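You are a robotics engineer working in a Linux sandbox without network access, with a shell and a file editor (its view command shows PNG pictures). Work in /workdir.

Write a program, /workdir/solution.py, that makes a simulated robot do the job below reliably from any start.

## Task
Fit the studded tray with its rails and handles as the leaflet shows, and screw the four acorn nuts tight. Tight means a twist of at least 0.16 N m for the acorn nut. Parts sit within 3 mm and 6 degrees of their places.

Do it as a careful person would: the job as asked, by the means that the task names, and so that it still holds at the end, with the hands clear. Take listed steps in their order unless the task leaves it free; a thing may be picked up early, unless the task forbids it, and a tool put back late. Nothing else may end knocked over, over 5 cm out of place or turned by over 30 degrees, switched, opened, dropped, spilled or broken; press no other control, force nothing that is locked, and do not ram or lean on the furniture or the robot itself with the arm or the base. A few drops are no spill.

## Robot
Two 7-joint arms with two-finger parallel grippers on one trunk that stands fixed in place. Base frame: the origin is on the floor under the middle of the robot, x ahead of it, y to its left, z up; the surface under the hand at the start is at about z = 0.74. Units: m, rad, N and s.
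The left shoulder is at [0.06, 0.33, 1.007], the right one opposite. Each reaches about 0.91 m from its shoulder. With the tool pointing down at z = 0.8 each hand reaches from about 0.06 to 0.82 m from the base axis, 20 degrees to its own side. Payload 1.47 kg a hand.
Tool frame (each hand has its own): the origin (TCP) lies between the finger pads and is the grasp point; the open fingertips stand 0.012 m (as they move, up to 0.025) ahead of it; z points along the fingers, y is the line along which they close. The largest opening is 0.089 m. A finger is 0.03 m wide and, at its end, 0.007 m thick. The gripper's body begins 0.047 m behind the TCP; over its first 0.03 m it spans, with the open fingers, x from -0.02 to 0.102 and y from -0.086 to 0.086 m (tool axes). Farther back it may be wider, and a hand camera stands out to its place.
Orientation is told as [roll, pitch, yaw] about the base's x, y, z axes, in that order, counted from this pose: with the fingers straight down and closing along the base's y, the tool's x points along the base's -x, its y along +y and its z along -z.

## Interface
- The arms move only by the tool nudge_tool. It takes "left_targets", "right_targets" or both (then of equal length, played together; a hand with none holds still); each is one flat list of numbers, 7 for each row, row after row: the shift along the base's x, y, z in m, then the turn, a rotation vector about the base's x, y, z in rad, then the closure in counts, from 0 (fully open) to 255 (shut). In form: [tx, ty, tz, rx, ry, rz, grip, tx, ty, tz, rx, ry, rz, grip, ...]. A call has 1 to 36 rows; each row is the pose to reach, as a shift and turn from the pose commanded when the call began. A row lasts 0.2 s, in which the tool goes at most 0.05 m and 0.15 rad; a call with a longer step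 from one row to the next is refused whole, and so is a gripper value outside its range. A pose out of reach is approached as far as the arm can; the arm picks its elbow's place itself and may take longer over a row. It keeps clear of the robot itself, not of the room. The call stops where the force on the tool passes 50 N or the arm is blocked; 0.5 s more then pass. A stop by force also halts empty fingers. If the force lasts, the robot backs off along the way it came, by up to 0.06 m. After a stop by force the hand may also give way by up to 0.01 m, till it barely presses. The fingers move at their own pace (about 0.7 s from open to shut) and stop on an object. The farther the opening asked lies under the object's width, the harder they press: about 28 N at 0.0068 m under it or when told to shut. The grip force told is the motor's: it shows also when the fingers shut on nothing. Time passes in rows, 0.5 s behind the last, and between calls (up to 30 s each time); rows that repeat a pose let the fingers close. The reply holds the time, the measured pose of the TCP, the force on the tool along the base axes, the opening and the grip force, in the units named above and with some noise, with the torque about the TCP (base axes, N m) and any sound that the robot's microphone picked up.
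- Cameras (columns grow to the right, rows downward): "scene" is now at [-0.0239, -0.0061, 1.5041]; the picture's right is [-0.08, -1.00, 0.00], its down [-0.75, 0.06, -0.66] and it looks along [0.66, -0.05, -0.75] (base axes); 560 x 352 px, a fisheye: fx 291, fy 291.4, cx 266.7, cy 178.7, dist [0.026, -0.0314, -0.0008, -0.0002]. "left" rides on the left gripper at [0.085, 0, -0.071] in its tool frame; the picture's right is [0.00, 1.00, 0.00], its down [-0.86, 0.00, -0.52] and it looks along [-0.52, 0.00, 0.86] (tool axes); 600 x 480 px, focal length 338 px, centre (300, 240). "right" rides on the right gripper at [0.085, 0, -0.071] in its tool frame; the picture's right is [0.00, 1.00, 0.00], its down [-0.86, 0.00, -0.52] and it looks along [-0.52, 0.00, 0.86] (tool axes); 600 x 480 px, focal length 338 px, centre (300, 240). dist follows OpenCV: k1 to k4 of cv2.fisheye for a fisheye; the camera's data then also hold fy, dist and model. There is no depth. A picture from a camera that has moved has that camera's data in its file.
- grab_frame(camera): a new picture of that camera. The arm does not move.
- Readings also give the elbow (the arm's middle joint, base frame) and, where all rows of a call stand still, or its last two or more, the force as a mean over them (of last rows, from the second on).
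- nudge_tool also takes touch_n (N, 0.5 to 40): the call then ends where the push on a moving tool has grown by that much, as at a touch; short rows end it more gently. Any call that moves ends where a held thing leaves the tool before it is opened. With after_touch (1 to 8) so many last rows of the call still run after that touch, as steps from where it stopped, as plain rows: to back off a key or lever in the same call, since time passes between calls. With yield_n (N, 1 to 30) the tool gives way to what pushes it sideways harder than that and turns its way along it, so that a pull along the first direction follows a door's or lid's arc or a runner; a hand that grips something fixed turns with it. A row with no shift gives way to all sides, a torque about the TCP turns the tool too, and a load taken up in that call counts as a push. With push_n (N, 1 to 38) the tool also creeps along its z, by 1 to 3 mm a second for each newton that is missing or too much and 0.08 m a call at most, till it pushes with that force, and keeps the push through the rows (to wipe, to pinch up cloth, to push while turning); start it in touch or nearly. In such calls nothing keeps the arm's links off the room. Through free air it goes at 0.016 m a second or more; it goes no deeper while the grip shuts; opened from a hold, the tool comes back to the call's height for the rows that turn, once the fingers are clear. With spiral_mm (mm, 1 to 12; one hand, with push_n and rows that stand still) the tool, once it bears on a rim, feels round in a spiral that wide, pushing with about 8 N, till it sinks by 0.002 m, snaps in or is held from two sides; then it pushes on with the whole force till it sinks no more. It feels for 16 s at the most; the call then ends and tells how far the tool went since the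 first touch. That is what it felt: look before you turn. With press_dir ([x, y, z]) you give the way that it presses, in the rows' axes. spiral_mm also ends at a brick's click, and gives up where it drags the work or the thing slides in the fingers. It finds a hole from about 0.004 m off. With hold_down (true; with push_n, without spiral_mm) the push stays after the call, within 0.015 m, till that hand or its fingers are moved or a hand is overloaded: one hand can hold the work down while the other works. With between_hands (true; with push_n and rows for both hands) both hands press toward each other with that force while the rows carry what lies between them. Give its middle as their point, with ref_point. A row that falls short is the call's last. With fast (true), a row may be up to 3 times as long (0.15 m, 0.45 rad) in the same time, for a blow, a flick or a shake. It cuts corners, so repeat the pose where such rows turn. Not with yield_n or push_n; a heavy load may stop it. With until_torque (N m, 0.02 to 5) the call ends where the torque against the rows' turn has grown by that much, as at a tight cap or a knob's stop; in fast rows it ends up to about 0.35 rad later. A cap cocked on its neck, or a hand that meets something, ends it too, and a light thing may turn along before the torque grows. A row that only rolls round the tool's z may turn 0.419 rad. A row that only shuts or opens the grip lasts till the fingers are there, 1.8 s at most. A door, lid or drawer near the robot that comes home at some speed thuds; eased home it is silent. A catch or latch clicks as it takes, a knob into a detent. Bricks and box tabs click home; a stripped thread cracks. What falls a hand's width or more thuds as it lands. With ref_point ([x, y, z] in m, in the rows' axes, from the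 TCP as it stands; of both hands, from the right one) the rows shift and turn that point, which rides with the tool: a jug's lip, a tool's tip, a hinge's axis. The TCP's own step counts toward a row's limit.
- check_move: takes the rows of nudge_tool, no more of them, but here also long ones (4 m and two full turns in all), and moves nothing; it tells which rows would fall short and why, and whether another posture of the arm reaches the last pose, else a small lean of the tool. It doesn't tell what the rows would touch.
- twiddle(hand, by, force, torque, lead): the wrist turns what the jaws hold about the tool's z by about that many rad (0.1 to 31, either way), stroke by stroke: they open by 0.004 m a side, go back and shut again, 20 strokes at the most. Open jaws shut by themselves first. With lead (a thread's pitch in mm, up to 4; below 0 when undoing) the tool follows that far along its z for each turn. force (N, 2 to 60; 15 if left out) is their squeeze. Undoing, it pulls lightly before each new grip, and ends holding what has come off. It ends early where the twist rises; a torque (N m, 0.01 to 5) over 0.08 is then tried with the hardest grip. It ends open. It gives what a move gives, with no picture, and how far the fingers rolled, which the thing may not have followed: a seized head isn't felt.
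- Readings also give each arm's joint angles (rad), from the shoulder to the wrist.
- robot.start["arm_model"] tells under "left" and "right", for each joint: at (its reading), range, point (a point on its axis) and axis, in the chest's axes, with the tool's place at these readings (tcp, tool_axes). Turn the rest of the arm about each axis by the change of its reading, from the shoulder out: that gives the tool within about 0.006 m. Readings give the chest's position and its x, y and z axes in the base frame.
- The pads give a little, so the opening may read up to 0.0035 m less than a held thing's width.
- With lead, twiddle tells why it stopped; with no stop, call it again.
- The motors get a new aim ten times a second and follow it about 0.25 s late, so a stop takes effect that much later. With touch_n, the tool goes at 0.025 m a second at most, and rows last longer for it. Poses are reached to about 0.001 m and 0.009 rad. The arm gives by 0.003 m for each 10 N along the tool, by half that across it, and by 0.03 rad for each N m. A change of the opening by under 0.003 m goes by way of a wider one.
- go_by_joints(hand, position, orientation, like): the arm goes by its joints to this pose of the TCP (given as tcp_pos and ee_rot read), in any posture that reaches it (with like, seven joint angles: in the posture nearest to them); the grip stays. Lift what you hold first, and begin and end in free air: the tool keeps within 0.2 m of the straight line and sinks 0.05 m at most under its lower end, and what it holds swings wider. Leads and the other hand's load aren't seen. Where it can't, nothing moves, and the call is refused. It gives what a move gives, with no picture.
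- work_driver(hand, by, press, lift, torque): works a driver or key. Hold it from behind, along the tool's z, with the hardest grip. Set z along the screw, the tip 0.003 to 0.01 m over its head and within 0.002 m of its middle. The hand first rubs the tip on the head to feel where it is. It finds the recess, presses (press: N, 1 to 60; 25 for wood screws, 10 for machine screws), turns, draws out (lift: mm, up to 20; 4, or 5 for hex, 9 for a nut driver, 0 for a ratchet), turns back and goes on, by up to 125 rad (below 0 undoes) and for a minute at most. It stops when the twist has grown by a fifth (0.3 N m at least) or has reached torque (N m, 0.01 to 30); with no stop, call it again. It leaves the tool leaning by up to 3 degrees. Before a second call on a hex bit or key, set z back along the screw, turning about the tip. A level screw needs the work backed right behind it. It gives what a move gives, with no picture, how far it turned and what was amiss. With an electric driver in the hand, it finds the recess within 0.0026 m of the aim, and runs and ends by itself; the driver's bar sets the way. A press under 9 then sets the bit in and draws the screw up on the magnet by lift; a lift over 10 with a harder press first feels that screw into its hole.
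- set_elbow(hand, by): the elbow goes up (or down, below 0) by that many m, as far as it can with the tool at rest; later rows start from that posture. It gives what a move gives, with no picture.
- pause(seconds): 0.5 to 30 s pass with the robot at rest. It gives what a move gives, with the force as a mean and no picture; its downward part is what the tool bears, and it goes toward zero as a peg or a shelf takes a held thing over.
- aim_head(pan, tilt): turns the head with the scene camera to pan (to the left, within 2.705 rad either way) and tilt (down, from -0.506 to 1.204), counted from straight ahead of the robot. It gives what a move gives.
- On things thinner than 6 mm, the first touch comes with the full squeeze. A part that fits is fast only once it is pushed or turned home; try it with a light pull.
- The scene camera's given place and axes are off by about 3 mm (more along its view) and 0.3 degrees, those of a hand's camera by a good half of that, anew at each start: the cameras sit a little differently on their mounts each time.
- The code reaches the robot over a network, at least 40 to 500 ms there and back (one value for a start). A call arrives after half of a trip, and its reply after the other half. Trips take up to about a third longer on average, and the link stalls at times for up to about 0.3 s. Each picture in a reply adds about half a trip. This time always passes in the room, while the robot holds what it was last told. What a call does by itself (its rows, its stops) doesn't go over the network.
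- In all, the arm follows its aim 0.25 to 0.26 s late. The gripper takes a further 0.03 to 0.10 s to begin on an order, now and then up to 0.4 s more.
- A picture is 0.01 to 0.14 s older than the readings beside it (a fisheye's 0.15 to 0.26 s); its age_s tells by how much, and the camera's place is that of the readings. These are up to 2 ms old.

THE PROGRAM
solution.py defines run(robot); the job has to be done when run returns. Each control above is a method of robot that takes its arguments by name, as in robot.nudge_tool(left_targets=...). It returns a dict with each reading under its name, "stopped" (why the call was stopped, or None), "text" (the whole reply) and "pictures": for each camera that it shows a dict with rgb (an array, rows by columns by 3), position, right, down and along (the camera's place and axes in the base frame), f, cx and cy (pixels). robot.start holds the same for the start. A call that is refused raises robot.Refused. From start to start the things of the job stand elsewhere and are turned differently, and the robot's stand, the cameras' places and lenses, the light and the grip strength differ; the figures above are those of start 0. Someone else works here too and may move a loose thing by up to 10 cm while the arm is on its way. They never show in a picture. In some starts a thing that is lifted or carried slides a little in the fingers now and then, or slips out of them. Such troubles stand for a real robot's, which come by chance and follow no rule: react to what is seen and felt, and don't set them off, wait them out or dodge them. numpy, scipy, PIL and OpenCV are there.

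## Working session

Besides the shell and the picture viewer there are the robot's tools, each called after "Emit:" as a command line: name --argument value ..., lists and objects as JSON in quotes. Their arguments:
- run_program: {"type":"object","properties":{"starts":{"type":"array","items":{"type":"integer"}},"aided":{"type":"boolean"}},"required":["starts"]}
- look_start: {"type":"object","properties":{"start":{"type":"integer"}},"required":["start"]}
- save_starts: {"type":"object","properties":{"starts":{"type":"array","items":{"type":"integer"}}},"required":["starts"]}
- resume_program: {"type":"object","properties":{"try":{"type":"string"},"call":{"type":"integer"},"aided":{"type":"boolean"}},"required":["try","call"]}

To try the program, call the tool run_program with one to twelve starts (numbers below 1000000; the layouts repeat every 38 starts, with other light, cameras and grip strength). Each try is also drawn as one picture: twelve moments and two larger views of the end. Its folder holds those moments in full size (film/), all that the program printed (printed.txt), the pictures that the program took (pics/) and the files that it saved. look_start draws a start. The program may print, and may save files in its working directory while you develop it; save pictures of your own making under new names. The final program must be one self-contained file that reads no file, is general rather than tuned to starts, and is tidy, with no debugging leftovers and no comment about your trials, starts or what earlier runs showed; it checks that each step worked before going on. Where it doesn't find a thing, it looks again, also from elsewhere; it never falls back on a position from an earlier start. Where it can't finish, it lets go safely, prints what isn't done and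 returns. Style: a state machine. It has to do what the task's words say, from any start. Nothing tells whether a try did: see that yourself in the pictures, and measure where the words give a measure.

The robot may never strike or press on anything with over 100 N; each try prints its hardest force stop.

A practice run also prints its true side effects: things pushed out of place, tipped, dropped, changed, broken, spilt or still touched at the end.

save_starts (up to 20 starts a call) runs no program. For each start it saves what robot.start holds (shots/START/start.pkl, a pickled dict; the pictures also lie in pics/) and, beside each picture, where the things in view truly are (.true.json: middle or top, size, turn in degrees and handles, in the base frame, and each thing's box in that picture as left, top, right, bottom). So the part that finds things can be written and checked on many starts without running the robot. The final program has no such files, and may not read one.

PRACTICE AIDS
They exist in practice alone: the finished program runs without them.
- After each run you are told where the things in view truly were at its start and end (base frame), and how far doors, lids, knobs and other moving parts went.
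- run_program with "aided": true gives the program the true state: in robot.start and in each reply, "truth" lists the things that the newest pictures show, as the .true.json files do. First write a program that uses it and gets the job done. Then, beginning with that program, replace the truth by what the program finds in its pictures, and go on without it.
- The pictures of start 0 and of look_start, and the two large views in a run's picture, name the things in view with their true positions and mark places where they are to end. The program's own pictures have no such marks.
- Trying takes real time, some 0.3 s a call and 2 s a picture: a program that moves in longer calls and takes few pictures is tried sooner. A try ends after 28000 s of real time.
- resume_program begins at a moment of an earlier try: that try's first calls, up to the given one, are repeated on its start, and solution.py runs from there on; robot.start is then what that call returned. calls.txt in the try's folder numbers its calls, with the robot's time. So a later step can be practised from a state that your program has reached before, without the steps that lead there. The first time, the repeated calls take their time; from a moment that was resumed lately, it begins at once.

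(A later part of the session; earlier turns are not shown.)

```bash
cd /workdir; cat src/b_vision.py
```

```text
# ---------------------------------------------------------------- pictures

def fill(image, outlines, value):
    for points in outlines:
        cv2.fillConvexPoly(image, cv2.convexHull(np.round(np.clip(points, -3e4, 3e4) * 16).astype(np.int32)), value, shift=4)
    return image


def ramp(image, low, high):
    return np.float32(np.clip((image - low) / (high - low), 0, 1))


def disc(size):
    return cv2.getStructuringElement(cv2.MORPH_ELLIPSE, (size, size))


def most(mask, otherwise):
    return mask if np.count_nonzero(mask) > 3000 else otherwise


class View:
    """A picture as layers of evidence from -1 to 1, with a mask of what the gripper leaves in sight."""

    def __init__(self, picture, arm=None):
        self.picture, self.arm = picture, arm
        self.f, self.centre = picture['f'], np.array([picture['cx'], picture['cy']], float)
        rgb = picture['rgb']
        if picture.get('dist') is not None:
            lens = np.array([[self.f, 0, picture['cx']], [0, picture['fy'], picture['cy']], [0, 0, 1]])
            plain = np.array([[self.f, 0, picture['cx']], [0, self.f, picture['cy']], [0, 0, 1]])
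            rgb = cv2.fisheye.undistortImage(rgb, lens, np.array(picture['dist'], float), Knew=plain)
        self.rgb, self.grey = rgb, rgb.mean(axis=2, dtype=np.float32)
        self.seen = np.ones_like(self.grey)
        self.place(arm.mount if arm else np.zeros(9))
        if arm:
            self.hide([piece @ arm.R.T + arm.p for piece in gripper(arm.width)[:4]], 6)

    def layers(self):
        """The evidence for each colour: felt against wood, neither of these, yellow, and yellow with its gleams."""
        red, green, blue = cv2.split(np.log(cv2.GaussianBlur(np.float32(self.rgb), (0, 0), 0.6) + 6))
        felt = ramp(green - red, 0, 0.1) * ramp(green - blue, 0.1, 0.18) * ramp(green, 3.3, 3.7)
        lit = most(felt > 0.9, self.grey >= np.median(self.grey))
        cast = np.clip(np.median((green - blue)[lit]) - 0.27, -0.06, 0.06)
        around = np.maximum(np.log(cv2.medianBlur(self.rgb[..., 1].copy(), 61) + 6.0), np.median(green[lit]))
        spare = np.clip(np.log(255) - around, 0.25, 0.72)
        gleam = cv2.morphologyEx(ramp((green - around) / spare, 0.35, 1), cv2.MORPH_OPEN, np.ones((3, 3)))
        yellow, brass = (cv2.morphologyEx(2 * ramp(green - blue - cast + more, 0.46, 0.78) - 1, cv2.MORPH_CLOSE, disc(3))
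                         for more in (0, 1.2 * gleam))
        brown = most((red - green > 0.1) & (green - blue - cast > 0.28) & (green > np.median(green[lit]) - 0.4), lit)
        wood = ramp(green - np.median(green[brown]), -0.65, -0.45)
        for hue in (red - green, green - blue):
            wood = wood * ramp(np.abs(hue - np.median(hue[brown])), 0.14, 0.08)
        return {'felt': felt - wood, 'other': 1 - 2 * np.minimum(felt + wood, 1), 'yellow': yellow, 'brass': brass}

    def place(self, mount):
        """Corrects the camera's given pose by a shift and a turn in its own axes, and by the arm's own offset."""
        given = np.array([self.picture[axis] for axis in ('right', 'down', 'along')], float)
        self.position = self.picture['position'] + mount[:3] @ given + mount[6:]
        self.axes = turn(mount[3:6]) @ given

    def project(self, points):
        local = (points - self.position) @ self.axes.T
        return self.centre + self.f * local[..., :2] / np.maximum(local[..., 2:], 0.01)

    def land(self, pixels, z):
        rays = np.concatenate([(pixels - self.centre) / self.f, np.ones_like(pixels[..., :1])], -1) @ self.axes
        return self.position + rays * (z - self.position[2]) / rays[..., 2:]

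    def hide(self, pieces, margin):
        mask = fill(np.zeros(self.seen.shape, np.uint8), [self.project(piece) for piece in pieces], 1)
        self.seen = self.seen * (1 - cv2.dilate(mask, np.ones((2 * margin + 1,) * 2, np.uint8)))

    def without(self, things):
        view = copy.copy(self)
        view.hide([piece for thing in things for piece in thing.outline()], 2)
        return view

    def without_leaflet(self, face, foot):
        """This view with the leaflet's printed face hidden and no gleam taken for brass at its foot; both are maps."""
        view, places = copy.copy(self), self.land(np.dstack(np.indices(self.seen.shape)[::-1]), TABLE)
        view.layers = dict(self.layers, brass=np.where(SPACE.lookup(foot, places), self.layers['yellow'], self.layers['brass']))
        view.seen = self.seen * (1 - SPACE.lookup(face, places))
        return view


class Grid:
    """A map of the table around a place, with rows along y and columns along x."""

    def __init__(self, middle, half, cell):
        self.middle, self.half, self.cell = np.array(middle[:2]), np.array(half), cell
        self.corner = self.middle - self.half
        self.size = tuple(round(2 * h / cell) for h in half)

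    def cells(self, points):
        return (points[..., :2] - self.corner) / self.cell

    def point(self, row, column):
        return np.append(self.corner + self.cell * np.array([column, row]), 0.0)

    def points(self):
        rows, columns = np.indices(self.size[::-1])
        return np.dstack([self.corner + self.cell * np.dstack([columns, rows]), 0 * rows])

    def lookup(self, values, points):
        cells = np.clip(np.int32(self.cells(points) + 0.5), 0, np.subtract(self.size, 1))
        return values[cells[..., 1], cells[..., 0]]

    def evidence(self, views, layer, z, doubt=0.6):
        """The mean of a layer, or else of the brightness, over the views as they fall on the plane at a height."""
        total = weight = 0
        for view in views:
            pixels = np.float32([[150, 100], [450, 100], [450, 300], [150, 300]])
            warp = cv2.getPerspectiveTransform(pixels, np.float32(self.cells(view.land(pixels, z))))
            total = total + cv2.warpPerspective((view.layers[layer] if layer else view.grey) * view.seen, warp, self.size)
            weight = weight + cv2.warpPerspective(view.seen, warp, self.size)
        return total / (weight + doubt)


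SPACE = Grid((0.6, 0.0), (0.5, 0.8), MM)


# ---------------------------------------------------------------- finding things

COLOURS = {'board': 'felt', 'tray': 'other', 'barrel': 'other', 'tumbler': 'other'}


class Match:
    """Compares a thing's outline with the evidence near a place, in the nearest views that show it."""

    def __init__(self, views, thing, slack, count=6):
        self.patches = []
        points = np.vstack(thing.outline())
        for view in sorted(views, key=lambda view: np.linalg.norm(thing.p - view.position)):
            pixel = np.linalg.norm(thing.p - view.position) / view.f
            pixels = view.project(points)
            low = np.int32(np.maximum(pixels.min(0) - slack / pixel, 0))
            high = np.int32(np.minimum(pixels.max(0) + slack / pixel, view.seen.shape[::-1]))
            area = np.s_[low[1]:high[1], low[0]:high[0]]
            if len(self.patches) < count and min(high - low) > slack / pixel and view.seen[area].mean() > 0.15:
                zoom = int(np.clip(400 / np.sqrt(np.prod(high - low)), 1, 3))
                colour, seen = view.layers[COLOURS.get(thing.kind, 'brass')], view.seen[area]
                layers = cv2.resize(cv2.merge([colour[area] * seen, seen]), None, fx=zoom, fy=zoom)
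                self.patches.append((view, low, zoom, layers, (pixel / zoom / MM) ** 2))
        self.ray = unit(sum((unit(view.position - thing.p) for view, *_ in self.patches), 0.01 * UP))

    def rate(self, thing):
        """Sets the thing's score (the evidence under it, in square mm), its cover (the mean) and how much of it the best view shows."""
        sums, outline, thing.in_sight = np.zeros(2), thing.outline(), 0.0
        points, cuts = np.vstack(outline), np.cumsum([len(piece) for piece in outline[:-1]], dtype=int)
        for view, low, zoom, layers, scale in self.patches:
            mask = fill(np.zeros(layers.shape[:2], np.uint8), np.split((view.project(points) - low + 0.5) * zoom - 0.5, cuts), 1)
            means = np.array(cv2.mean(layers, mask)[:2])
            sums += means * cv2.countNonZero(mask) * scale
            thing.in_sight = max(thing.in_sight, means[1])
        thing.score, thing.cover = sums[0], sums[0] / (sums[1] + 100)
        return thing

    def fit(self, thing, shifts, turns, steps):
        """Climbs by shifts along, and turns about, the given directions, in shrinking steps of so many mm."""
        best = self.rate(thing)
        points = np.vstack(thing.outline()) - thing.p
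        moves = [(np.array(way), 0 * UP) for way in shifts]
        moves += [(0 * UP, axis / (0.7 * np.linalg.norm(np.cross(points, axis), axis=1).max())) for axis in turns]
        for step in steps:
            for _ in range(12):
                before = best
                for shift, rotation in moves:
                    for d in (step * MM, -step * MM):
                        trial = self.rate(best.moved(d * shift, d * rotation))
                        if trial.score > best.score:
                            best = trial
                            break
                if best is before:
                    break
        return best


SMALL = ('baluster', 'nut')
RESTS = {'baluster': (0, 90), 'nut': (0, 52, 90, 134), 'rail': (0, 90), 'handle': (0, 92), 'tray': (0,), 'board': (0,)}


def rests(kind, step, tilts=None):
    """The ways a thing can stand or lie, about step rad apart in yaw."""
    for tilt in np.radians(tilts or RESTS[kind]):
        one_way = kind in SMALL and not tilt
        span = 2 * np.pi if tilt and kind in ('nut', 'handle') else np.pi
        for yaw in [0.0] if one_way else np.arange(0, span - 1e-6, span / round(span / step)):
            yield turn(UP * yaw) @ turn([0, tilt, 0] if kind in SMALL else [tilt, 0, 0])


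def sweep(views, grid, free, shapes, count):
    """Slides the shapes' outlines over the map and returns them at the places that show the most brass."""
    slices, best, which = {}, np.full(grid.size[::-1], -1, np.float32), np.zeros(grid.size[::-1], int)
    for index, shape in enumerate(shapes):
        points = []
        for piece in shape.outline():
            ends = piece[:len(piece) // 2].mean(0), piece[len(piece) // 2:].mean(0)
            points += list(np.linspace(*ends, 3 + 2 * int(apart(*ends) / 0.04))[1::2])
        score = 0
        for point in points:
            level = round(point[2] / 0.004)
            if level not in slices:
                slices[level] = cv2.dilate(grid.evidence(views, 'brass', level * 0.004), np.ones((3, 3)))
            shift = np.float32([[1, 0, -round(point[0] / grid.cell)], [0, 1, -round(point[1] / grid.cell)]])
            score = score + cv2.warpAffine(slices[level], shift, grid.size, flags=cv2.INTER_NEAREST, borderValue=-1)
        score = cv2.blur(score / len(points), (3, 3))
        which[score > best] = index
        best = np.maximum(best, score)
    found, best = [], np.where(free, best, -1)
    while len(found) < count and best.max() > 0:
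        row, column = np.unravel_index(best.argmax(), best.shape)
        found.append(shapes[which[row, column]].moved(grid.point(row, column)))
        cv2.circle(best, (int(column), int(row)), int(0.018 / grid.cell), -1.0, -1)
    return found


def find_slab(views, grid, kind, z):
    """Finds the board or the tray as the rectangle that holds the most of its colour."""
    evidence, best = grid.evidence(views, COLOURS[kind], z, 0.3), None
    for R in rests(kind, 0.06):
        slab = Thing(kind, z * UP, R)
        half = int(np.abs(slab.outline()[0][:, :2]).max() / grid.cell) + 1
        kernel = fill(np.zeros((2 * half + 1,) * 2, np.float32), [slab.outline()[0][:, :2] / grid.cell + half], 1)
        scores = cv2.filter2D(evidence, -1, kernel / kernel.sum(), borderType=cv2.BORDER_CONSTANT)
        slab = slab.moved(grid.point(*np.unravel_index(scores.argmax(), scores.shape)))
        slab.score = scores.max()
        best = slab if best is None or slab.score > best.score else best
    return Match(views, best, 0.03, len(views)).fit(best, LEVEL, [UP], (4, 2, 1))


def surroundings(board):
    """A coarse map of the table, with the areas behind the board and beside it."""
    grid = Grid(SPACE.middle, SPACE.half, 4 * MM)
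    x, y, _ = np.moveaxis(board.local(grid.points()), -1, 0)
    return grid, (x > 0.19) & (abs(y) < 0.32), (x > -0.15) & (abs(y) > 0.31)


def find_tumblers(views, board):
    """The round things of a tumbler's size beside the board."""
    grid, _, beside = surroundings(board)
    radius = np.hypot(*np.mgrid[-11:12, -11:12]) * grid.cell
    inside, around = np.float32(radius < 0.023), np.float32(abs(radius - 0.037) < 0.006)
    kernel = inside / inside.sum() - around / around.sum()
    scores, tumblers = cv2.filter2D(grid.evidence(views, 'other', 0.785), -1, kernel) * beside, []
    while scores.max() > 0.75:
        row, column = np.unravel_index(scores.argmax(), scores.shape)
        guess = Thing('tumbler', grid.point(row, column) + TABLE * UP)
        body = Match(views, guess, 0.015).fit(guess, LEVEL, [], (3, 1.5))
        if body.cover > 0.6:
            rim = Thing('rim', body.p)
            tumblers.append(Thing('tumbler', Match(views, rim, 0.01).fit(rim, LEVEL, [], (2, 1)).p))
        cv2.circle(scores, (int(column), int(row)), 11, 0.0, -1)
    return tumblers


def find_fixtures(views, board):
    """A map of heights for the large things around the board: low ones beside it, and ones behind it that lean back."""
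    grid, behind, beside = surroundings(board)
    low, wide = (np.uint8(area & (cv2.blur(grid.evidence(views, 'other', z), (3, 3)) > 0.2))
                 for area, z in ((beside, 0.785), (behind, 0.745)))
    low = cv2.morphologyEx(low, cv2.MORPH_OPEN, disc(7))
    wide &= cv2.dilate(cv2.erode(wide, disc(19)), disc(27))
    depth = np.maximum(np.cumsum(cv2.dilate(wide, np.ones((5, 1))), axis=1) - 0.5, 0) * grid.cell
    heights = np.maximum(np.minimum(TABLE + 3 * depth, 1.05), np.where(cv2.dilate(low, disc(3)), 0.802, TABLE))
    return cv2.resize(np.float32(heights), SPACE.size, interpolation=cv2.INTER_NEAREST)


RINGS = [(0, (62.7, 65.2), 20), (0, (24.1, 27.1), 8), (0, (12.0,), 6), (92.3, (21.6,), 8), (-92.3, (21.6,), 8)]


def centre_on_rings(view, tray, reach):
    grid = Grid(tray.p, np.full(2, 0.07 + reach), 0.5 * MM)
    floor = grid.evidence([view], None, TRAY_FLOOR, 0.01)
    lines = np.minimum(cv2.morphologyEx(floor, cv2.MORPH_TOPHAT, np.ones((7, 7))), 60)
    radius = np.hypot(*np.mgrid[-138:139, -138:139]) / 2
    kernel = sum(np.exp(-((radius - r) / 0.9) ** 2) / np.sqrt(r) for x, radii, _ in RINGS if not x for r in radii)
    scores = cv2.filter2D(lines, -1, kernel - cv2.GaussianBlur(kernel, (0, 0), 4))[140:-140, 140:-140]
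    place = grid.point(*np.add(np.unravel_index(scores.argmax(), scores.shape), 140))
    return Thing('tray', place + TRAY_FLOOR * UP, tray.R)


def ring_marks(view, tray, reach):
    """Pixels on the rings engraved in the tray's floor, each with its ring's place and radius."""
    marks = []
    for x, radii, sectors in RINGS:
        span = 1.25 + (reach if x else 1.5)
        offsets = np.arange(-span, span + 0.1, 0.25)
        for middle in circle(sectors):
            rays = np.array([heading(middle + a) for a in np.linspace(-2, 2, 11) / sectors])
            points = (x * heading(0) + np.add.outer(offsets, radii)[..., None, None] * rays) * MM @ tray.R.T + tray.p
            pixels = np.float32(view.project(points)).reshape(len(offsets), -1, 2)
            if cv2.remap(view.seen, pixels, None, cv2.INTER_NEAREST).min() < 1:
                continue
            profile = cv2.remap(view.grey, pixels, None, cv2.INTER_CUBIC).mean(axis=1)
            ridge = profile[5:-5] - (profile[:-10] + profile[10:]) / 2
            k = ridge.argmax()
            if 0 < k < len(ridge) - 1 and ridge[k] > 12:
                before, peak, after = ridge[k - 1:k + 2]
                offset = offsets[k + 5] + 0.125 * (before - after) / (before - 2 * peak + after)
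                point = (x * heading(0) + (radii[0] + offset) * heading(middle)) * MM @ tray.R.T + tray.p
                marks.append([*view.project(point), x, radii[0]])
    return np.reshape(marks, (-1, 4))


def fit_rings(sightings, tray, arms=()):
    """Fits the tray's pose, and the camera mounts of the given arms, to pairs of a view and its ring marks.

    The tray's score counts the marks that agree, its cover those of them on the rosettes, which give its yaw.
    """
    spread = np.repeat([2 * MM, 0.002, 1 * MM], 3)

    def posed(values):
        for arm, mount in zip(arms, values[3:].reshape(-1, 9)):
            arm.mount = mount * spread
        for view, _ in sightings:
            view.place(view.arm.mount)
        return tray.moved(np.append(values[:2], 0) * MM, UP * values[2] * 0.01)

    def misses(values):
        pose, errors = posed(values), [0.01 * values[:3], 0.25 * values[3:]]
        for view, marks in sightings:
            local = pose.local(view.land(marks[:, :2], TRAY_FLOOR)) / MM
            errors.append(np.hypot(local[:, 0] - marks[:, 2], local[:, 1]) - marks[:, 3])
        return np.concatenate(errors)

    values = np.concatenate([np.zeros(3)] + [arm.mount / spread for arm in arms])
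    for scale in (1.0, 0.3):
        values = least_squares(misses, values, loss='cauchy', f_scale=scale).x
    agree = np.abs(misses(values)[len(values):]) < 0.4
    result = posed(values)
    result.score, result.cover = agree.sum(), np.count_nonzero(np.vstack([marks for _, marks in sightings])[agree, 2])
    return result


def sight_tray(view, tray, reach=0.012):
    """The tray as this one view shows it, with the ring marks."""
    tray = centre_on_rings(view, tray, reach)
    for span in (4.0, 1.5):
        marks = ring_marks(view, tray, span)
        tray = fit_rings([(view, marks)], tray)
    return tray, marks


def levels_under(thing, board, tray):
    """The heights of the surfaces that a thing may rest on."""
    x, y, _ = board.local(thing.p)
    off_board = max(abs(x) - 0.18, abs(y) - 0.3)
    if np.all(np.abs(tray.local(thing.p)[:2]) < [0.135, 0.087]):
        return [TRAY_FLOOR]
    if thing.kind == 'rail' and 0.1 < x < 0.18 and abs(y) < 0.04:
        return [RACK]
    return [FELT] * bool(off_board < 0.005) + [TABLE] * bool(off_board > -0.005)


def identify(views, near, levels, steps):
    """Which small part lies at the place of a guess, and how."""
    match = Match(views, Thing('nut', near.p), 0.02)
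    guesses = []
    for level in levels:
        middle = match.fit(Thing('nut', near.p).resting(level - 0.002), LEVEL, [], (4, 2)).p
        for kind in SMALL:
            for tilt in RESTS[kind]:
                ways = [match.rate(Thing(kind, middle, R).resting(level)) for R in rests(kind, 0.5, [tilt])]
                ways.sort(key=lambda way: -way.score)
                guesses += [match.fit(way, LEVEL, [], steps[:2]) for way in ways[:2 * len(steps) ** 2]]
    guesses.sort(key=lambda guess: -guess.score)
    fits = [match.fit(guess, LEVEL, [UP] * (guess.tilt > 0.1), steps) for guess in guesses[:6]]
    return max(fits, key=lambda fit: fit.score * (1.01 if fit.tilt < 0.1 else 1))


def refine(views, thing, levels, steps):
    """Fits a long part as resting level, or askew if that fits clearly better."""
    match = Match(views, thing, 0.015, 8)
    along = unit(thing.R[:, 0] * [1, 1, 0])
    across = np.cross(UP, along)
    freedoms = [across, match.ray, along], [UP, across] + [along] * (thing.kind == 'handle')
    rough = match.fit(thing, *freedoms, steps)
    ways = [turn(UP * azimuth(rough.R[:, 0])) @ turn(np.radians([tilt, 0, 0])) for tilt in either_way(RESTS[thing.kind])]
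    fits = [match.fit(Thing(thing.kind, rough.p, R).resting(z), [across, along], [UP], steps) for R in ways for z in levels]
    level = max(fits, key=lambda fit: fit.score * (1.12 if fit.tilt < 0.1 else 1))
    askew = max(rough, match.fit(level, *freedoms, steps), key=lambda fit: fit.score)
    return askew if askew.score > level.score * (1.06 if thing.kind == 'rail' else 1.09) else level


def recognise(views, guess, levels, steps):
    return (identify if guess.kind in SMALL else refine)(views, guess, levels, steps)


def plausible(thing, views):
    if thing.in_sight < 0.62 or thing.cover < {'rail': 0.42, 'handle': 0.12}.get(thing.kind, 0.2):
        return False
    barrel = Thing('barrel', thing.p, thing.R)
    return thing.kind != 'handle' or Match(views, barrel, 0.01).rate(barrel).cover > 0.25


def find_parts(views, board, tray, clutter, known):
    """The loose parts in the views, each sought in what the others leave unexplained: the long ones, then twice the small ones."""
    grid = Grid(board.p + [0.02, 0, 0], (0.28, 0.52), 2 * MM)
    free = (SPACE.lookup(clutter, grid.points()) < FELT) & (board.local(grid.points())[..., 0] > -0.24)
    face, foot = (cv2.dilate(np.uint8(clutter > 0.83), np.ones((81, reach))) for reach in (45, 91))
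    found, views = [], [view.without(known + [Thing('lip', tray.p, tray.R)]).without_leaflet(face, foot) for view in views]
    for kind, step, count in ('rail', 0.04, 4), ('handle', 0.09, 6), ('baluster', 1.6, 20), ('baluster', 1.6, 6):
        levels = (TABLE, FELT, TRAY_FLOOR) if kind in SMALL else (TABLE, FELT, RACK, 0.772, 0.786)
        shapes = [Thing(kind, 0 * UP, R).resting(z) for R in rests(kind, step, [0] * (kind == 'rail')) for z in levels]
        guesses = [Match(views, guess, 0.01).fit(guess, LEVEL, [UP], (2, 1)) for guess in sweep(views, grid, free, shapes, count)]
        for guess in sorted(guesses, key=lambda guess: -guess.cover):
            missing = kind in SMALL or sum(thing.kind == kind for thing in known + found) < 2
            if missing and Match(views, guess, 0.01).rate(guess).cover > -0.2 and guess.in_sight > 0.4:
                thing = recognise(views, guess, levels_under(guess, board, tray), (1.5,) if kind == 'baluster' else (3, 1.5, 0.7))
                if plausible(thing, views):
                    found.append(thing)
                    views = [view.without([thing]) for view in views]
    return found
```

```bash
cd /workdir; cat src/d_terrain.py src/e_planner.py src/dev.py tmp/x5.py
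```

```text
# ---------------------------------------------------------------- keeping clear

def skin(pieces, spacing):
    """Points all over the surfaces of convex pieces."""
    points = []
    for piece in pieces:
        for corners in piece[ConvexHull(piece, qhull_options='QJ').simplices]:
            n = int(2 * np.linalg.norm(corners - np.roll(corners, 1, 0), axis=1).max() / spacing) + 1
            points.append(np.array([(i, j, n - i - j) for i in range(n + 1) for j in range(n + 1 - i)]) @ corners / n)
    points = np.vstack(points)
    kept = np.unique(np.round(points / spacing), axis=0, return_index=True)[1]
    return np.vstack([points[kept], *pieces])


@functools.lru_cache
def gripper_skin(gap_mm):
    """Points on the corners of the fingers, all over them, and on the body."""
    pieces = gripper(gap_mm * MM)
    return np.vstack(pieces[:4]), skin(pieces[:4], 6 * MM), skin(pieces[4:], 18 * MM)


def hidden(heights, target, directions):
    """Whether a map of heights hides the target from the given directions."""
    sight = target + np.multiply.outer(np.linspace(0.025, 0.1, 30), directions)
    return np.any(sight[..., 2] < SPACE.lookup(heights, sight), axis=0)


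class Terrain:
    """The height of whatever stands on the table, as maps in which it is widened by three margins."""

    def __init__(self, clutter, things):
        heights = np.zeros(SPACE.size[::-1], np.float32)
        for piece in sorted((piece for thing in things for piece in thing.solid()), key=lambda piece: piece[:, 2].max()):
            fill(heights, [SPACE.cells(piece)], piece[:, 2].max())
        self.tight = np.maximum(cv2.dilate(heights, disc(3)), clutter)
        self.roomy, self.wide = (cv2.dilate(np.maximum(heights, clutter), disc(size)) for size in (11, 21))

    def clearance(self, points, p, R, heights, floor=0.0):
        """How far each of the points that ride with the poses stays above a map, and above a floor."""
        placed = np.float32(points) @ np.float32(np.swapaxes(R, -1, -2)) + np.float32(p[..., None, :])
        return placed[..., 2] - np.maximum(SPACE.lookup(heights, placed), floor)

    def crowding(self, p, R, gap):
        """How tight a spot the open hand is in: 0 with room all round, infinite where it would touch."""
        corners, fingers, body = gripper_skin(round(gap / MM))
        crowding = np.full(len(p), np.inf)
        clear = np.arange(len(p))
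        for points, heights, margin in ((corners, self.tight, MM), (body, self.wide, 2 * MM), (fingers, self.tight, MM)):
            clear = clear[self.clearance(points, p[clear], R[clear], heights).min(axis=-1) > margin]
        crowding[clear] = 2 * np.cbrt(np.mean(self.clearance(fingers, p[clear], R[clear], self.roomy) < MM, axis=-1))
        crowding[clear] += np.clip(0.3 - 20 * self.clearance(body, p[clear], R[clear], self.wide).min(axis=-1), 0, 1)
        return crowding

    def headroom(self, p, R, gap, load=(), floor=ALL_CLEAR):
        """How far a travelling hand with its load stays above all things, and above a floor that allows for unseen ones."""
        corners, fingers, body = gripper_skin(round(gap / MM))
        return self.clearance(np.vstack([corners, fingers[::4], body, *load]), p, R, self.wide, floor).min(axis=-1)

    def travel(self, arm, p, R, load=()):
        """Takes the hand to the pose by the lowest easy way, leaning or upright: on one level, or with a load on a ramp."""
        if np.linalg.norm(p - arm.p) + np.linalg.norm(R - arm.R) < 0.03:
            return
        floor, climb = (TABLE, 8 * MM) if load else (ALL_CLEAR, 0)
        headroom = self.headroom(arm.p, arm.R, arm.gap, load, floor)
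        if headroom < 2 * MM:
            arm.go((arm.p + (0.015 - headroom) * UP, arm.R))
        arm.raise_elbow()
        direct = arm.route((p, R), step=0.01, swing=0.03)
        middle, slant = direct[len(direct) // 2]
        upright = arm.route((middle, turn(lean(slant[:, 2], -UP)) @ slant), (p, R), step=0.01, swing=0.03)
        ways = []
        for route, pull in itertools.product((direct, upright), (0, 0.05, 0.1, 0.2, -0.08)):
            places, axes = map(np.array, zip((arm.p, arm.R), *route))
            if len(places) > 12:
                places += pull * np.sin(np.linspace(0, np.pi, len(places)))[:, None] * unit((arm.shoulder - places) * [1, 1, 0])
            steps = np.arange(len(places))[:, None]
            needs = places[:, 2] + 0.015 - self.headroom(places, axes, arm.gap, load, np.minimum(floor + climb * steps, ALL_CLEAR))
            levels = np.max(needs - climb * np.maximum(abs(steps - steps.T) - 2, 0), axis=1)
            places[:, 2] = np.maximum(places[:, 2], levels)
            ease = np.minimum(arm.ease(places, axes), 0.4)
            ways.append((ease.min() + ease.mean() - 3 * levels.mean() - abs(pull) - 0.003 * len(places), list(zip(places, axes))))
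        way = max(ways, key=lambda rated: rated[0])[1]
        rise = [way[0]] * 2 * bool(way[0][0][2] > arm.p[2] + 0.002)
        descent = [way[-1], (p, R)] * bool(way[-1][0][2] > p[2] + 0.002)
        arm.go(*rise, *way[:0:-4][::-1], *descent)

    def viewpoint(self, arm, target, distance, dislike):
        """An easy, near pose whose camera has the target in sight, or None.

        dislike rates the direction from the target to the camera, and the hand's twist, in rows of travel.
        """
        leans = [(0.0, 0.0)] + list(itertools.product((0.22, 0.44, 0.66, 0.85), circle(12)))
        tilts = np.array([turn(slant * heading(bearing + np.pi / 2)) for slant, bearing in leans])
        R = (tilts[:, None] @ np.array([tool_axes(side, 0.43) for side in circle(16)])).reshape(-1, 3, 3)
        back = np.repeat(tilts[..., 2], 16, axis=0)
        p = target + distance * back - R @ [0.085, 0, -0.071]
        ease, twist = arm.ease(p, R), arm.posture(p, R)[3]
        swing = np.hypot(twist - arm.posture(arm.p, arm.R)[3], angle_between(R[..., 2], arm.R[:, 2]))
        rows = np.maximum(np.linalg.norm(p - arm.p, axis=1) / 0.04, swing / 0.13)
        cost = rows + dislike(back, twist) + 30 * hidden(self.roomy, target, back) + 30 * np.maximum(0.6 - ease, 0)
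        cost[(ease < 0.1) | (self.headroom(p, R, arm.gap) < 0.02)] = np.inf
        return (p[cost.argmin()], R[cost.argmin()]) if cost.min() < np.inf else None


# ---------------------------------------------------------------- choosing grips and places

Hold = collections.namedtuple('Hold', 'xs z half inset width rolls')
Grip = collections.namedtuple('Grip', 'held merit lean width')
Goal = collections.namedtuple('Goal', 'thing merit seat')
Plan = collections.namedtuple('Plan', 'merit arm gap grip source goal')

HOLDS = {'baluster': Hold((0,), 0, (0, 0, 12.7), 0.4, 17.5, (0,)),
         'rail': Hold((0, 30, 52), 0, (6, 0, 0), 1.5, 13, (0, 0.25, 0.35, 0.45)),
         'handle': Hold((0,), 38.3, (6, 0, 0), 3, 15.5, (0, 0.25, 0.5, 1.4, 1.6)),
         'nut': Hold((0,), -2.5, (0, 0, 5.5), 0.4, 25, (0,))}
TIGHT_SPOT_HOLDS = {'baluster': Hold((0,), 0, (6, 0, 0), 3, 28, (np.pi / 2,)),
                    'rail': Hold((0, 30, 52), 0, (6, 0, 0), 3, 8, (np.pi / 2,)),
                    'handle': Hold((74,), 0, (4, 0, 0), 3, 8, (np.pi / 2,)),
                    'nut': Hold((0,), -1, (0, 0, 0), 3, 29, (0.4, 0.8, 1.2))}
SWING = 0.6


@functools.lru_cache
def grips(kind, hold):
    """The ways to have a part between the pads, each with the part's pose in the tool frame."""
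    pitches = np.arange(-20, 21) * 0.15 if kind in SMALL else np.arange(-4, 5) * 0.2
    found = []
    for x, pitch, roll in itertools.product(either_way(hold.xs), pitches, either_way(hold.rolls)):
        R = (turn([roll, 0, 0]) @ turn([0, pitch, 0]) @ TOOL_DOWN).T
        for depth, offset in itertools.product((0.5, 2, 3.5, 5, 6.5, 8, 11), (0, 4, -4, 8, -8)):
            place = np.array([offset, 0, 25 - depth]) * MM
            contacts = place / MM + np.outer((-1, 0, 1), R @ hold.half)
            inset = np.median(np.minimum(25 - contacts[:, 2], 15 - abs(contacts[:, 0])))
            if inset > (3 if roll else hold.inset):
                merit = 0.2 * min(inset, 7 if kind == 'handle' else 5) - 0.02 * (abs(offset) + abs(x) + depth)
                held = Thing(kind, place - R @ [x, 0, hold.z] * MM, R)
                found.append(Grip(held, merit - 0.5 * np.hypot(np.sin(pitch) if roll else pitch, roll), (pitch, roll), hold.width * MM))
    return found


def fitting_grips(kind):
    """The grips to fit a part in: a rail flat on the pads, a nut nearly straight and with the fingertips above its foot."""
    if kind != 'nut':
        return [grip for grip in grips(kind, HOLDS[kind]) if kind != 'rail' or not grip.lean[1]]
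    return [grip._replace(merit=-8 * abs(grip.lean[0])) for grip in grips(kind, HOLDS[kind])
            if abs(grip.lean[0]) < 0.35 and abs(grip.held.local(25 * MM * UP) + 6 * MM * UP).max() < 1.2 * MM]


def twins(thing, count=24):
    """The poses in which a thing looks the same."""
    spins = circle(count if thing.kind in SMALL else 2)
    return [Thing(thing.kind, thing.p, thing.R @ turn(UP * spin)) for spin in spins]


def sources(part):
    """The poses that a loose part may be taken to have; a baluster has no upper end."""
    return [Goal(Thing(part.kind, twin.p, twin.R @ turn([flip, 0, 0])), 0, None)
            for twin in twins(part) for flip in ((0, np.pi) if part.kind == 'baluster' else (0,))]


def seat_goals(tray, seats):
    """Poses on the studs; a baluster may be let go above its seat, a nut is rated in the middle of a late stroke."""
    goals = []
    for seat in seats:
        thing = SEATS[seat].carried(tray.p, tray.R)
        for lift in {'baluster': (0, 0.012, 0.025), 'nut': (0.002,)}.get(thing.kind, (0,)):
            goals += [Goal(twin, -30 * lift, seat) for twin in twins(thing.moved(UP * lift), 2 if thing.kind == 'nut' else 16)]
    return goals


def better_ways(part):
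    """Rated ways to set a part down, none of them worse than how it lies; from a slight tilt it rights itself."""
    tilts = {'rail': {0: 0, 14: -0.3, 22: -0.4, 50: -2}, 'handle': {0: 0, 7: -1}}.get(part.kind, {0: 0, 12: -0.5, 22: -1.5})
    tilts.update({tilt: -3 - tilt / 50 for tilt in RESTS[part.kind][1:] if np.radians(tilt + 10) < part.tilt})
    return [(turn(np.radians([0, tilt, 0] if part.kind in SMALL else [tilt, 0, 0])), tilts[abs(tilt)]) for tilt in either_way(tilts)]


def rest_goals(part, ways, terrain, board, arms):
    """Poses on free spots of the felt, the roomier and the better in reach of both arms the better."""
    kind, grid = part.kind, Grid(board.p, (0.2, 0.32), 4 * MM)
    points = grid.points() + FELT * UP
    free = np.all(np.abs(board.local(points)[..., :2]) < [0.2, 0.32], axis=-1) & (SPACE.lookup(terrain.tight, points) < FELT + MM)
    room = cv2.distanceTransform(np.uint8(free), cv2.DIST_L2, 5) * grid.cell
    shared = np.minimum(*(arm.ease(points + 0.08 * UP, tool_axes(0)) for arm in arms))
    merit = 25 * np.minimum(room, 0.06) + np.clip(shared, -2, 0.6)
    merit[(room < 0.022) | np.any(np.abs(board.local(points)[..., :2]) > [0.155, 0.275], axis=-1)] = -np.inf
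    axes = [(turn(UP * yaw) @ R, rating) for R, rating in ways for yaw in circle(12)]
    toppling = 6 * MM * (kind == 'rail' and part.tilt > 1)
    shapes = [(Thing(kind, -R[:, 2] * HOLDS[kind].z * MM, R).resting(toppling), rating) for R, rating in axes]
    bodies = [np.vstack([np.linspace(piece[0], piece[-1], 12) for piece in shape.solid()] + shape.solid()) for shape, _ in shapes]
    goals = []
    while merit.max() > -np.inf and len(goals) < 6 * len(shapes):
        cell = np.unravel_index(merit.argmax(), merit.shape)
        goals += [Goal(shape.moved(points[cell]), merit[cell] + rating, None) for (shape, rating), body in zip(shapes, bodies)
                  if np.all(np.abs(SPACE.lookup(terrain.wide, body + points[cell]) - FELT) < MM)]
        merit[np.linalg.norm(points - points[cell], axis=-1) < 0.05] = -np.inf
    return [goal for goal in goals if apart(goal.thing.p, part.p) > 0.04 or abs(goal.thing.tilt - part.tilt) > 0.4]


def footing(tray, board):
    """How far inside the board's edges each stud stands, and with it the foot below it."""
    return np.min([0.18, 0.3] - np.abs(board.local(STUDS @ tray.R.T + tray.p)[:, :2]), axis=1)


def safer_footing(tray, board, terrain):
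    """The worst placed stud, and the shift of it that best brings the tray onto the board without pushing anything."""
    corner = tray.R @ STUDS[footing(tray, board).argmin()]
    rim = tray.local(skin(tray.outline(), 5 * MM))

    def merit(shift):
        spin = np.cross(corner, shift) / (2 * corner @ corner)
        moved = tray.moved(shift - np.cross(spin, corner), spin)
        pushing = np.count_nonzero(SPACE.lookup(terrain.roomy, rim @ moved.R.T + moved.p) > FELT + MM)
        return min(footing(moved, board).min(), 0.012) - 0.15 * np.linalg.norm(shift) - 3 * MM * pushing ** 0.5

    return tray.p + corner, max((reach * heading(way) for reach in np.arange(0, 0.045, 0.004) for way in circle(24)), key=merit)


def best_goals(arm, terrain, gap, options, goals, luck):
    """For each grip the merit of the best goal that the hand can get to, and that goal."""
    merit = np.array([goal.merit for goal in goals]) + luck * np.random.rand(len(options), len(goals))
    R = np.array([goal.thing.R for goal in goals]) @ np.array([grip.held.R.T for grip in options])[:, None]
    places = np.array([goal.thing.p for goal in goals]) + 0 * merit[..., None]
    p = places - dot(R, np.array([grip.held.p for grip in options])[:, None, None])
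    live = R[..., 2, 2] < 0.1
    screwing = goals[0].thing.kind == 'nut' and goals[0].seat is not None
    ease = np.ones_like(merit)
    for swing, back in ((SWING, 0), (-SWING, 0), (SWING, 0.02)) if screwing else ((0, 0), (0, 0.02)):
        swung = turn(swing * UP)
        hand = places[live] + (p - places - back * R[..., 2])[live] @ swung.T + 2 * back * UP
        ease[live] = np.minimum(ease[live], arm.ease(hand, swung @ R[live]))
        live &= ease > 0
    merit = np.where(live, merit + np.minimum(ease, 0.7), -np.inf)
    best, chosen = np.full(len(options), -np.inf), np.zeros(len(options), int)
    while True:
        rows = np.flatnonzero(merit.max(axis=1) > best)
        if not len(rows):
            return best, [goals[k] for k in chosen]
        columns = merit[rows].argmax(axis=1)
        rated = merit[rows, columns] - terrain.crowding(p[rows, columns], R[rows, columns], gap)
        chosen[rows] = np.where(rated > best[rows], columns, chosen[rows])
        best[rows], merit[rows, columns] = np.maximum(best[rows], rated), -np.inf


def plan_move(part, options, goals, arms, terrain, luck):
    """The best way for one of the arms, the first if it does as well, to take the part to one of the goals."""
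    plans = []
    for spare in (8 * MM, 4 * MM):
        gap = options[0].width + spare
        for preference, arm in enumerate(arms if goals and not plans else ()):
            merits, starts = best_goals(arm, terrain, gap, options, sources(part), luck)
            picks = sorted(((merit + grip.merit - 0.2 * preference, grip, start.thing)
                            for merit, grip, start in zip(merits, options, starts) if merit > -np.inf), key=lambda pick: -pick[0])
            for k in range(0, len(picks), 60):
                if picks[k][0] + max(goal.merit for goal in goals) + 0.7 > max([plan.merit for plan in plans], default=-np.inf):
                    ends = zip(*best_goals(arm, terrain, gap, [grip for _, grip, _ in picks[k:k + 60]], goals, luck))
                    plans += [Plan(merit + more, arm, gap, grip, start, goal)
                              for (merit, grip, start), (more, goal) in zip(picks[k:], ends) if more > -np.inf]
    return max(plans, key=lambda plan: plan.merit, default=None)


def plan_step(part, seats, board, tray, arms, terrain, luck):
    """A move to a seat; failing that, to a better way up or a better place; failing that, out of a tight spot."""
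    kind, plan = part.kind, None
    if seats and (kind != 'nut' or part.tilt < 0.1):
        plan = plan_move(part, fitting_grips(kind), seat_goals(tray, seats), arms, terrain, luck)
    same_ways = [(source.thing.R, 0) for source in sources(part)]
    for holds, ways in itertools.product((HOLDS, TIGHT_SPOT_HOLDS), (better_ways(part), same_ways)):
        if not plan:
            plan = plan_move(part, grips(kind, holds[kind]), rest_goals(part, ways, terrain, board, arms), arms, terrain, luck)
    return plan


import pickle, time  #DEV
np.set_printoptions(precision=4, suppress=True, linewidth=200)  #DEV
LOG = open('log.txt', 'w')  #DEV
def note(*a): LOG.write(' '.join(('%.4f' % x) if isinstance(x, float) else str(x) for x in a) + '\n'); LOG.flush()  #DEV
COUNT = [0]; TRUTH = [[]]; KEPT = [0]  #DEV
NAMES = {'baluster': 'brass baluster', 'nut': 'acorn nut', 'rail': 'side rail', 'handle': 'arched handle', 'tray': 'studded tray'}  #DEV
def trace(link, control, arguments, reply):  #DEV
    COUNT[0] += 1  #DEV
    if 'truth' in reply: TRUTH[0] = reply['truth']  #DEV
    extra = {a: b for a, b in reply.items() if not a.startswith(('left_', 'right_', 'chest', 'head', 'stops so far', 'stopped in', 'left joints', 'right joints')) and a not in ('text', 'clock', 'truth', 'pictures', 'stopped')}  #DEV
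    if control == 'grab_frame': return  #DEV
    h = 'left' if 'left_targets' in arguments or arguments.get('hand') == 'left' else 'right'  #DEV
    if control == 'set_elbow': extra = {}  #DEV
    if extra or reply['stopped'] and not ('touch_n' in arguments or 'until_torque' in arguments):  #DEV
        note('   #%d' % COUNT[0], control[:5], reply['clock'], h[0], reply[h + '_tcp_pos'], 'F', reply[h + '_contact_force'], 'T', reply[h + '_wrist_torque'], 'w', reply[h + '_gripper_width'], (reply['stopped'] or '').replace('the force on the tool changed by as much as was asked', 'touch')[:70], ('EXTRA ' + str(extra)[:200]) if extra else '', reply[h + '_joint angles'] if extra else '')  #DEV
def pack(view, **more):  #DEV
    pic = dict(view.picture); pic['rgb'] = cv2.imencode('.jpg', pic['rgb'], [cv2.IMWRITE_JPEG_QUALITY, 98, cv2.IMWRITE_JPEG_SAMPLING_FACTOR, cv2.IMWRITE_JPEG_SAMPLING_FACTOR_444])[1]  #DEV
    return dict(pic=pic, hand=view.arm.name, truth=view.truth, mount=view.arm.mount.copy(), read=view.read, **more)  #DEV
def keep(tag, views, **more):  #DEV
    KEPT[0] += 1; note('  kept %03d_%s' % (KEPT[0], tag), 'call', COUNT[0])  #DEV
    pickle.dump([pack(v, tag=tag, **more) for v in views], open('%03d_%s.pkl' % (KEPT[0], tag), 'wb'))  #DEV
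def true_one(thing):  #DEV
    c = thing.p + thing.R[:, 2] * 0.021 * (thing.kind in ('handle', 'tray'))  #DEV
    T = [t for t in TRUTH[0] if t['name'] == NAMES[thing.kind]]  #DEV
    return c, min(T, key=lambda t: np.linalg.norm(c - t['centre']), default=None)  #DEV
def error(thing):  #DEV
    c, t = true_one(thing)  #DEV
    return 'err %.1f %.1f %.1f tilt %d' % (*((c - t['centre']) / MM), t['tilt']) if t else ''  #DEV
def log_held(job, view):  #DEV
    arm = job.arm; thing = job.held.carried(arm.p, arm.R); m = Match([view], thing, 0.015)  #DEV
    across = unit(np.cross(arm.R[:, 1], m.ray)); fit = m.fit(thing, [across, arm.R[:, 1]], [], (2, 1, 0.5, 0.25)); c, t = true_one(thing)  #DEV
    note('  held %.2f %.2f' % (thing.cover, fit.cover), 'fit', (fit.p - thing.p) @ arm.R / MM, 'true', ((t['centre'] - c) @ arm.R / MM, t['tilt']) if t else '', arm.width, arm.reading('contact_force'), arm.reading('joint angles'))  #DEV
def dump(job):  #DEV
    flat = lambda t: t and (t.kind, t.p, t.R, t.cover)  #DEV
    STATES.append(dict(call=COUNT[0], board=flat(job.board), tray=flat(job.tray), loose=[flat(t) for t in job.loose], filled=set(job.filled), slack=set(job.slack), unchecked=set(job.unchecked), stale=job.stale, clock=job.link.state['clock'], arms=[(a.name, a.mount.copy()) for a in job.arms]))  #DEV
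    pickle.dump((STATES, cv2.imencode('.png', np.uint8(np.clip((job.clutter - TABLE) * 500 + 0.5, 0, 255)))[1]), open('states.pkl', 'wb'))  #DEV
STATES = []  #DEV
def log_confirm(job, views, seat, part):  #DEV
    empty = [Match(views, t, 0.015).rate(t).cover for t in job.seated([k for k, x in enumerate(SEATS) if x.kind == part.kind and k not in job.filled])]  #DEV
    note('  confirm', part.kind, seat, '%.2f' % part.cover, error(part), 'empty', np.round(empty, 2))  #DEV
    keep('confirm', views, part=(part.kind, part.p, part.R))  #DEV

def log_nut(job, latest):  #DEV
    job.arm.look(); goal = job.plan.goal.thing  #DEV
    T = [t for t in TRUTH[0] if t['name'] == 'acorn nut' and apart(t['centre'], goal.p) < 0.01]  #DEV
    note('  twists', np.round(latest, 2), 'G %.1f' % job.arm.reading('grip_force'), 'yaw %.1f z %.4f' % (T[0]['yaw'], T[0]['centre'][2]) if T else '')  #DEV

DROPS = collections.Counter(); QUOTA = {'baluster': 0, 'rail': 5, 'handle': 4, 'nut': 4}; JOB = [None]; ARMED = [False]
PATIENCE = 22
_carry, _follow, _choose, _recover = Job.carry, Arm.follow, Job.choose, Job.recover
LAST = [None]; MISSES = [0]
def carry(self):
    JOB[0] = self; kind = self.held.kind; n = sum(SEATS[k].kind == kind for k in self.filled)
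    limit = QUOTA[kind] if n or kind == 'nut' else QUOTA[kind] // 2
    ARMED[0] = DROPS[kind] < limit and self.plan.goal.thing is not self.plan.source and (self.plan.goal.seat is not None or np.random.rand() < 0.5)
    try: return _carry(self)
    finally: ARMED[0] = False
def follow(self, poses):
    if not ARMED[0] or apart(poses[-1][0], self.p) < 0.03: return _follow(self, poses)
    ARMED[0] = False; job = JOB[0]; DROPS[job.held.kind] += 1; MISSES[0] = 0
    high = [k for k, (p, _) in enumerate(poses) if p[2] > job.plan.grip.held.frame_at(job.plan.source)[0][2] + 0.04] or [len(poses) - 1]
    k = np.random.choice(high[:14]); part = job.held.carried(*poses[k])
    if k > 12: _follow(self, poses[:k - 6]); poses, k = poses[k - 6:], 6
    lead = self.route(poses[0], step=0.048, swing=0.145); rows = lead + (poses + poses[-1:] * 3)[1:k + 3]; n = len(lead) + k - 1
    gap = self.gap; self.play(rows, [gap] * n + [self.width + 0.012] * (len(rows) - n))
    self.play([(self.p, self.R)] * 5); self.grip(gap)
    note('DROP', job.held.kind, 'row', k, 'of', len(poses), 'at', part.p, 'board', job.board.p, 'width', self.width)
    if self.holding: raise Trouble('DROP did not drop')
    raise Trouble('dropped')
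def choose(self):
    if self.due == 'nut' and DROPS['nut'] >= QUOTA['nut'] and not self.stale and any(p.kind == 'nut' for p in self.loose): note('TEST OVER', len(self.loose)); return self.finish
    try: return _choose(self)
    except Trouble:
        MISSES[0] += 1
        if MISSES[0] > 3: note('GIVEN UP'); return self.finish
        raise
Job.carry, Arm.follow, Job.choose = carry, follow, choose
```

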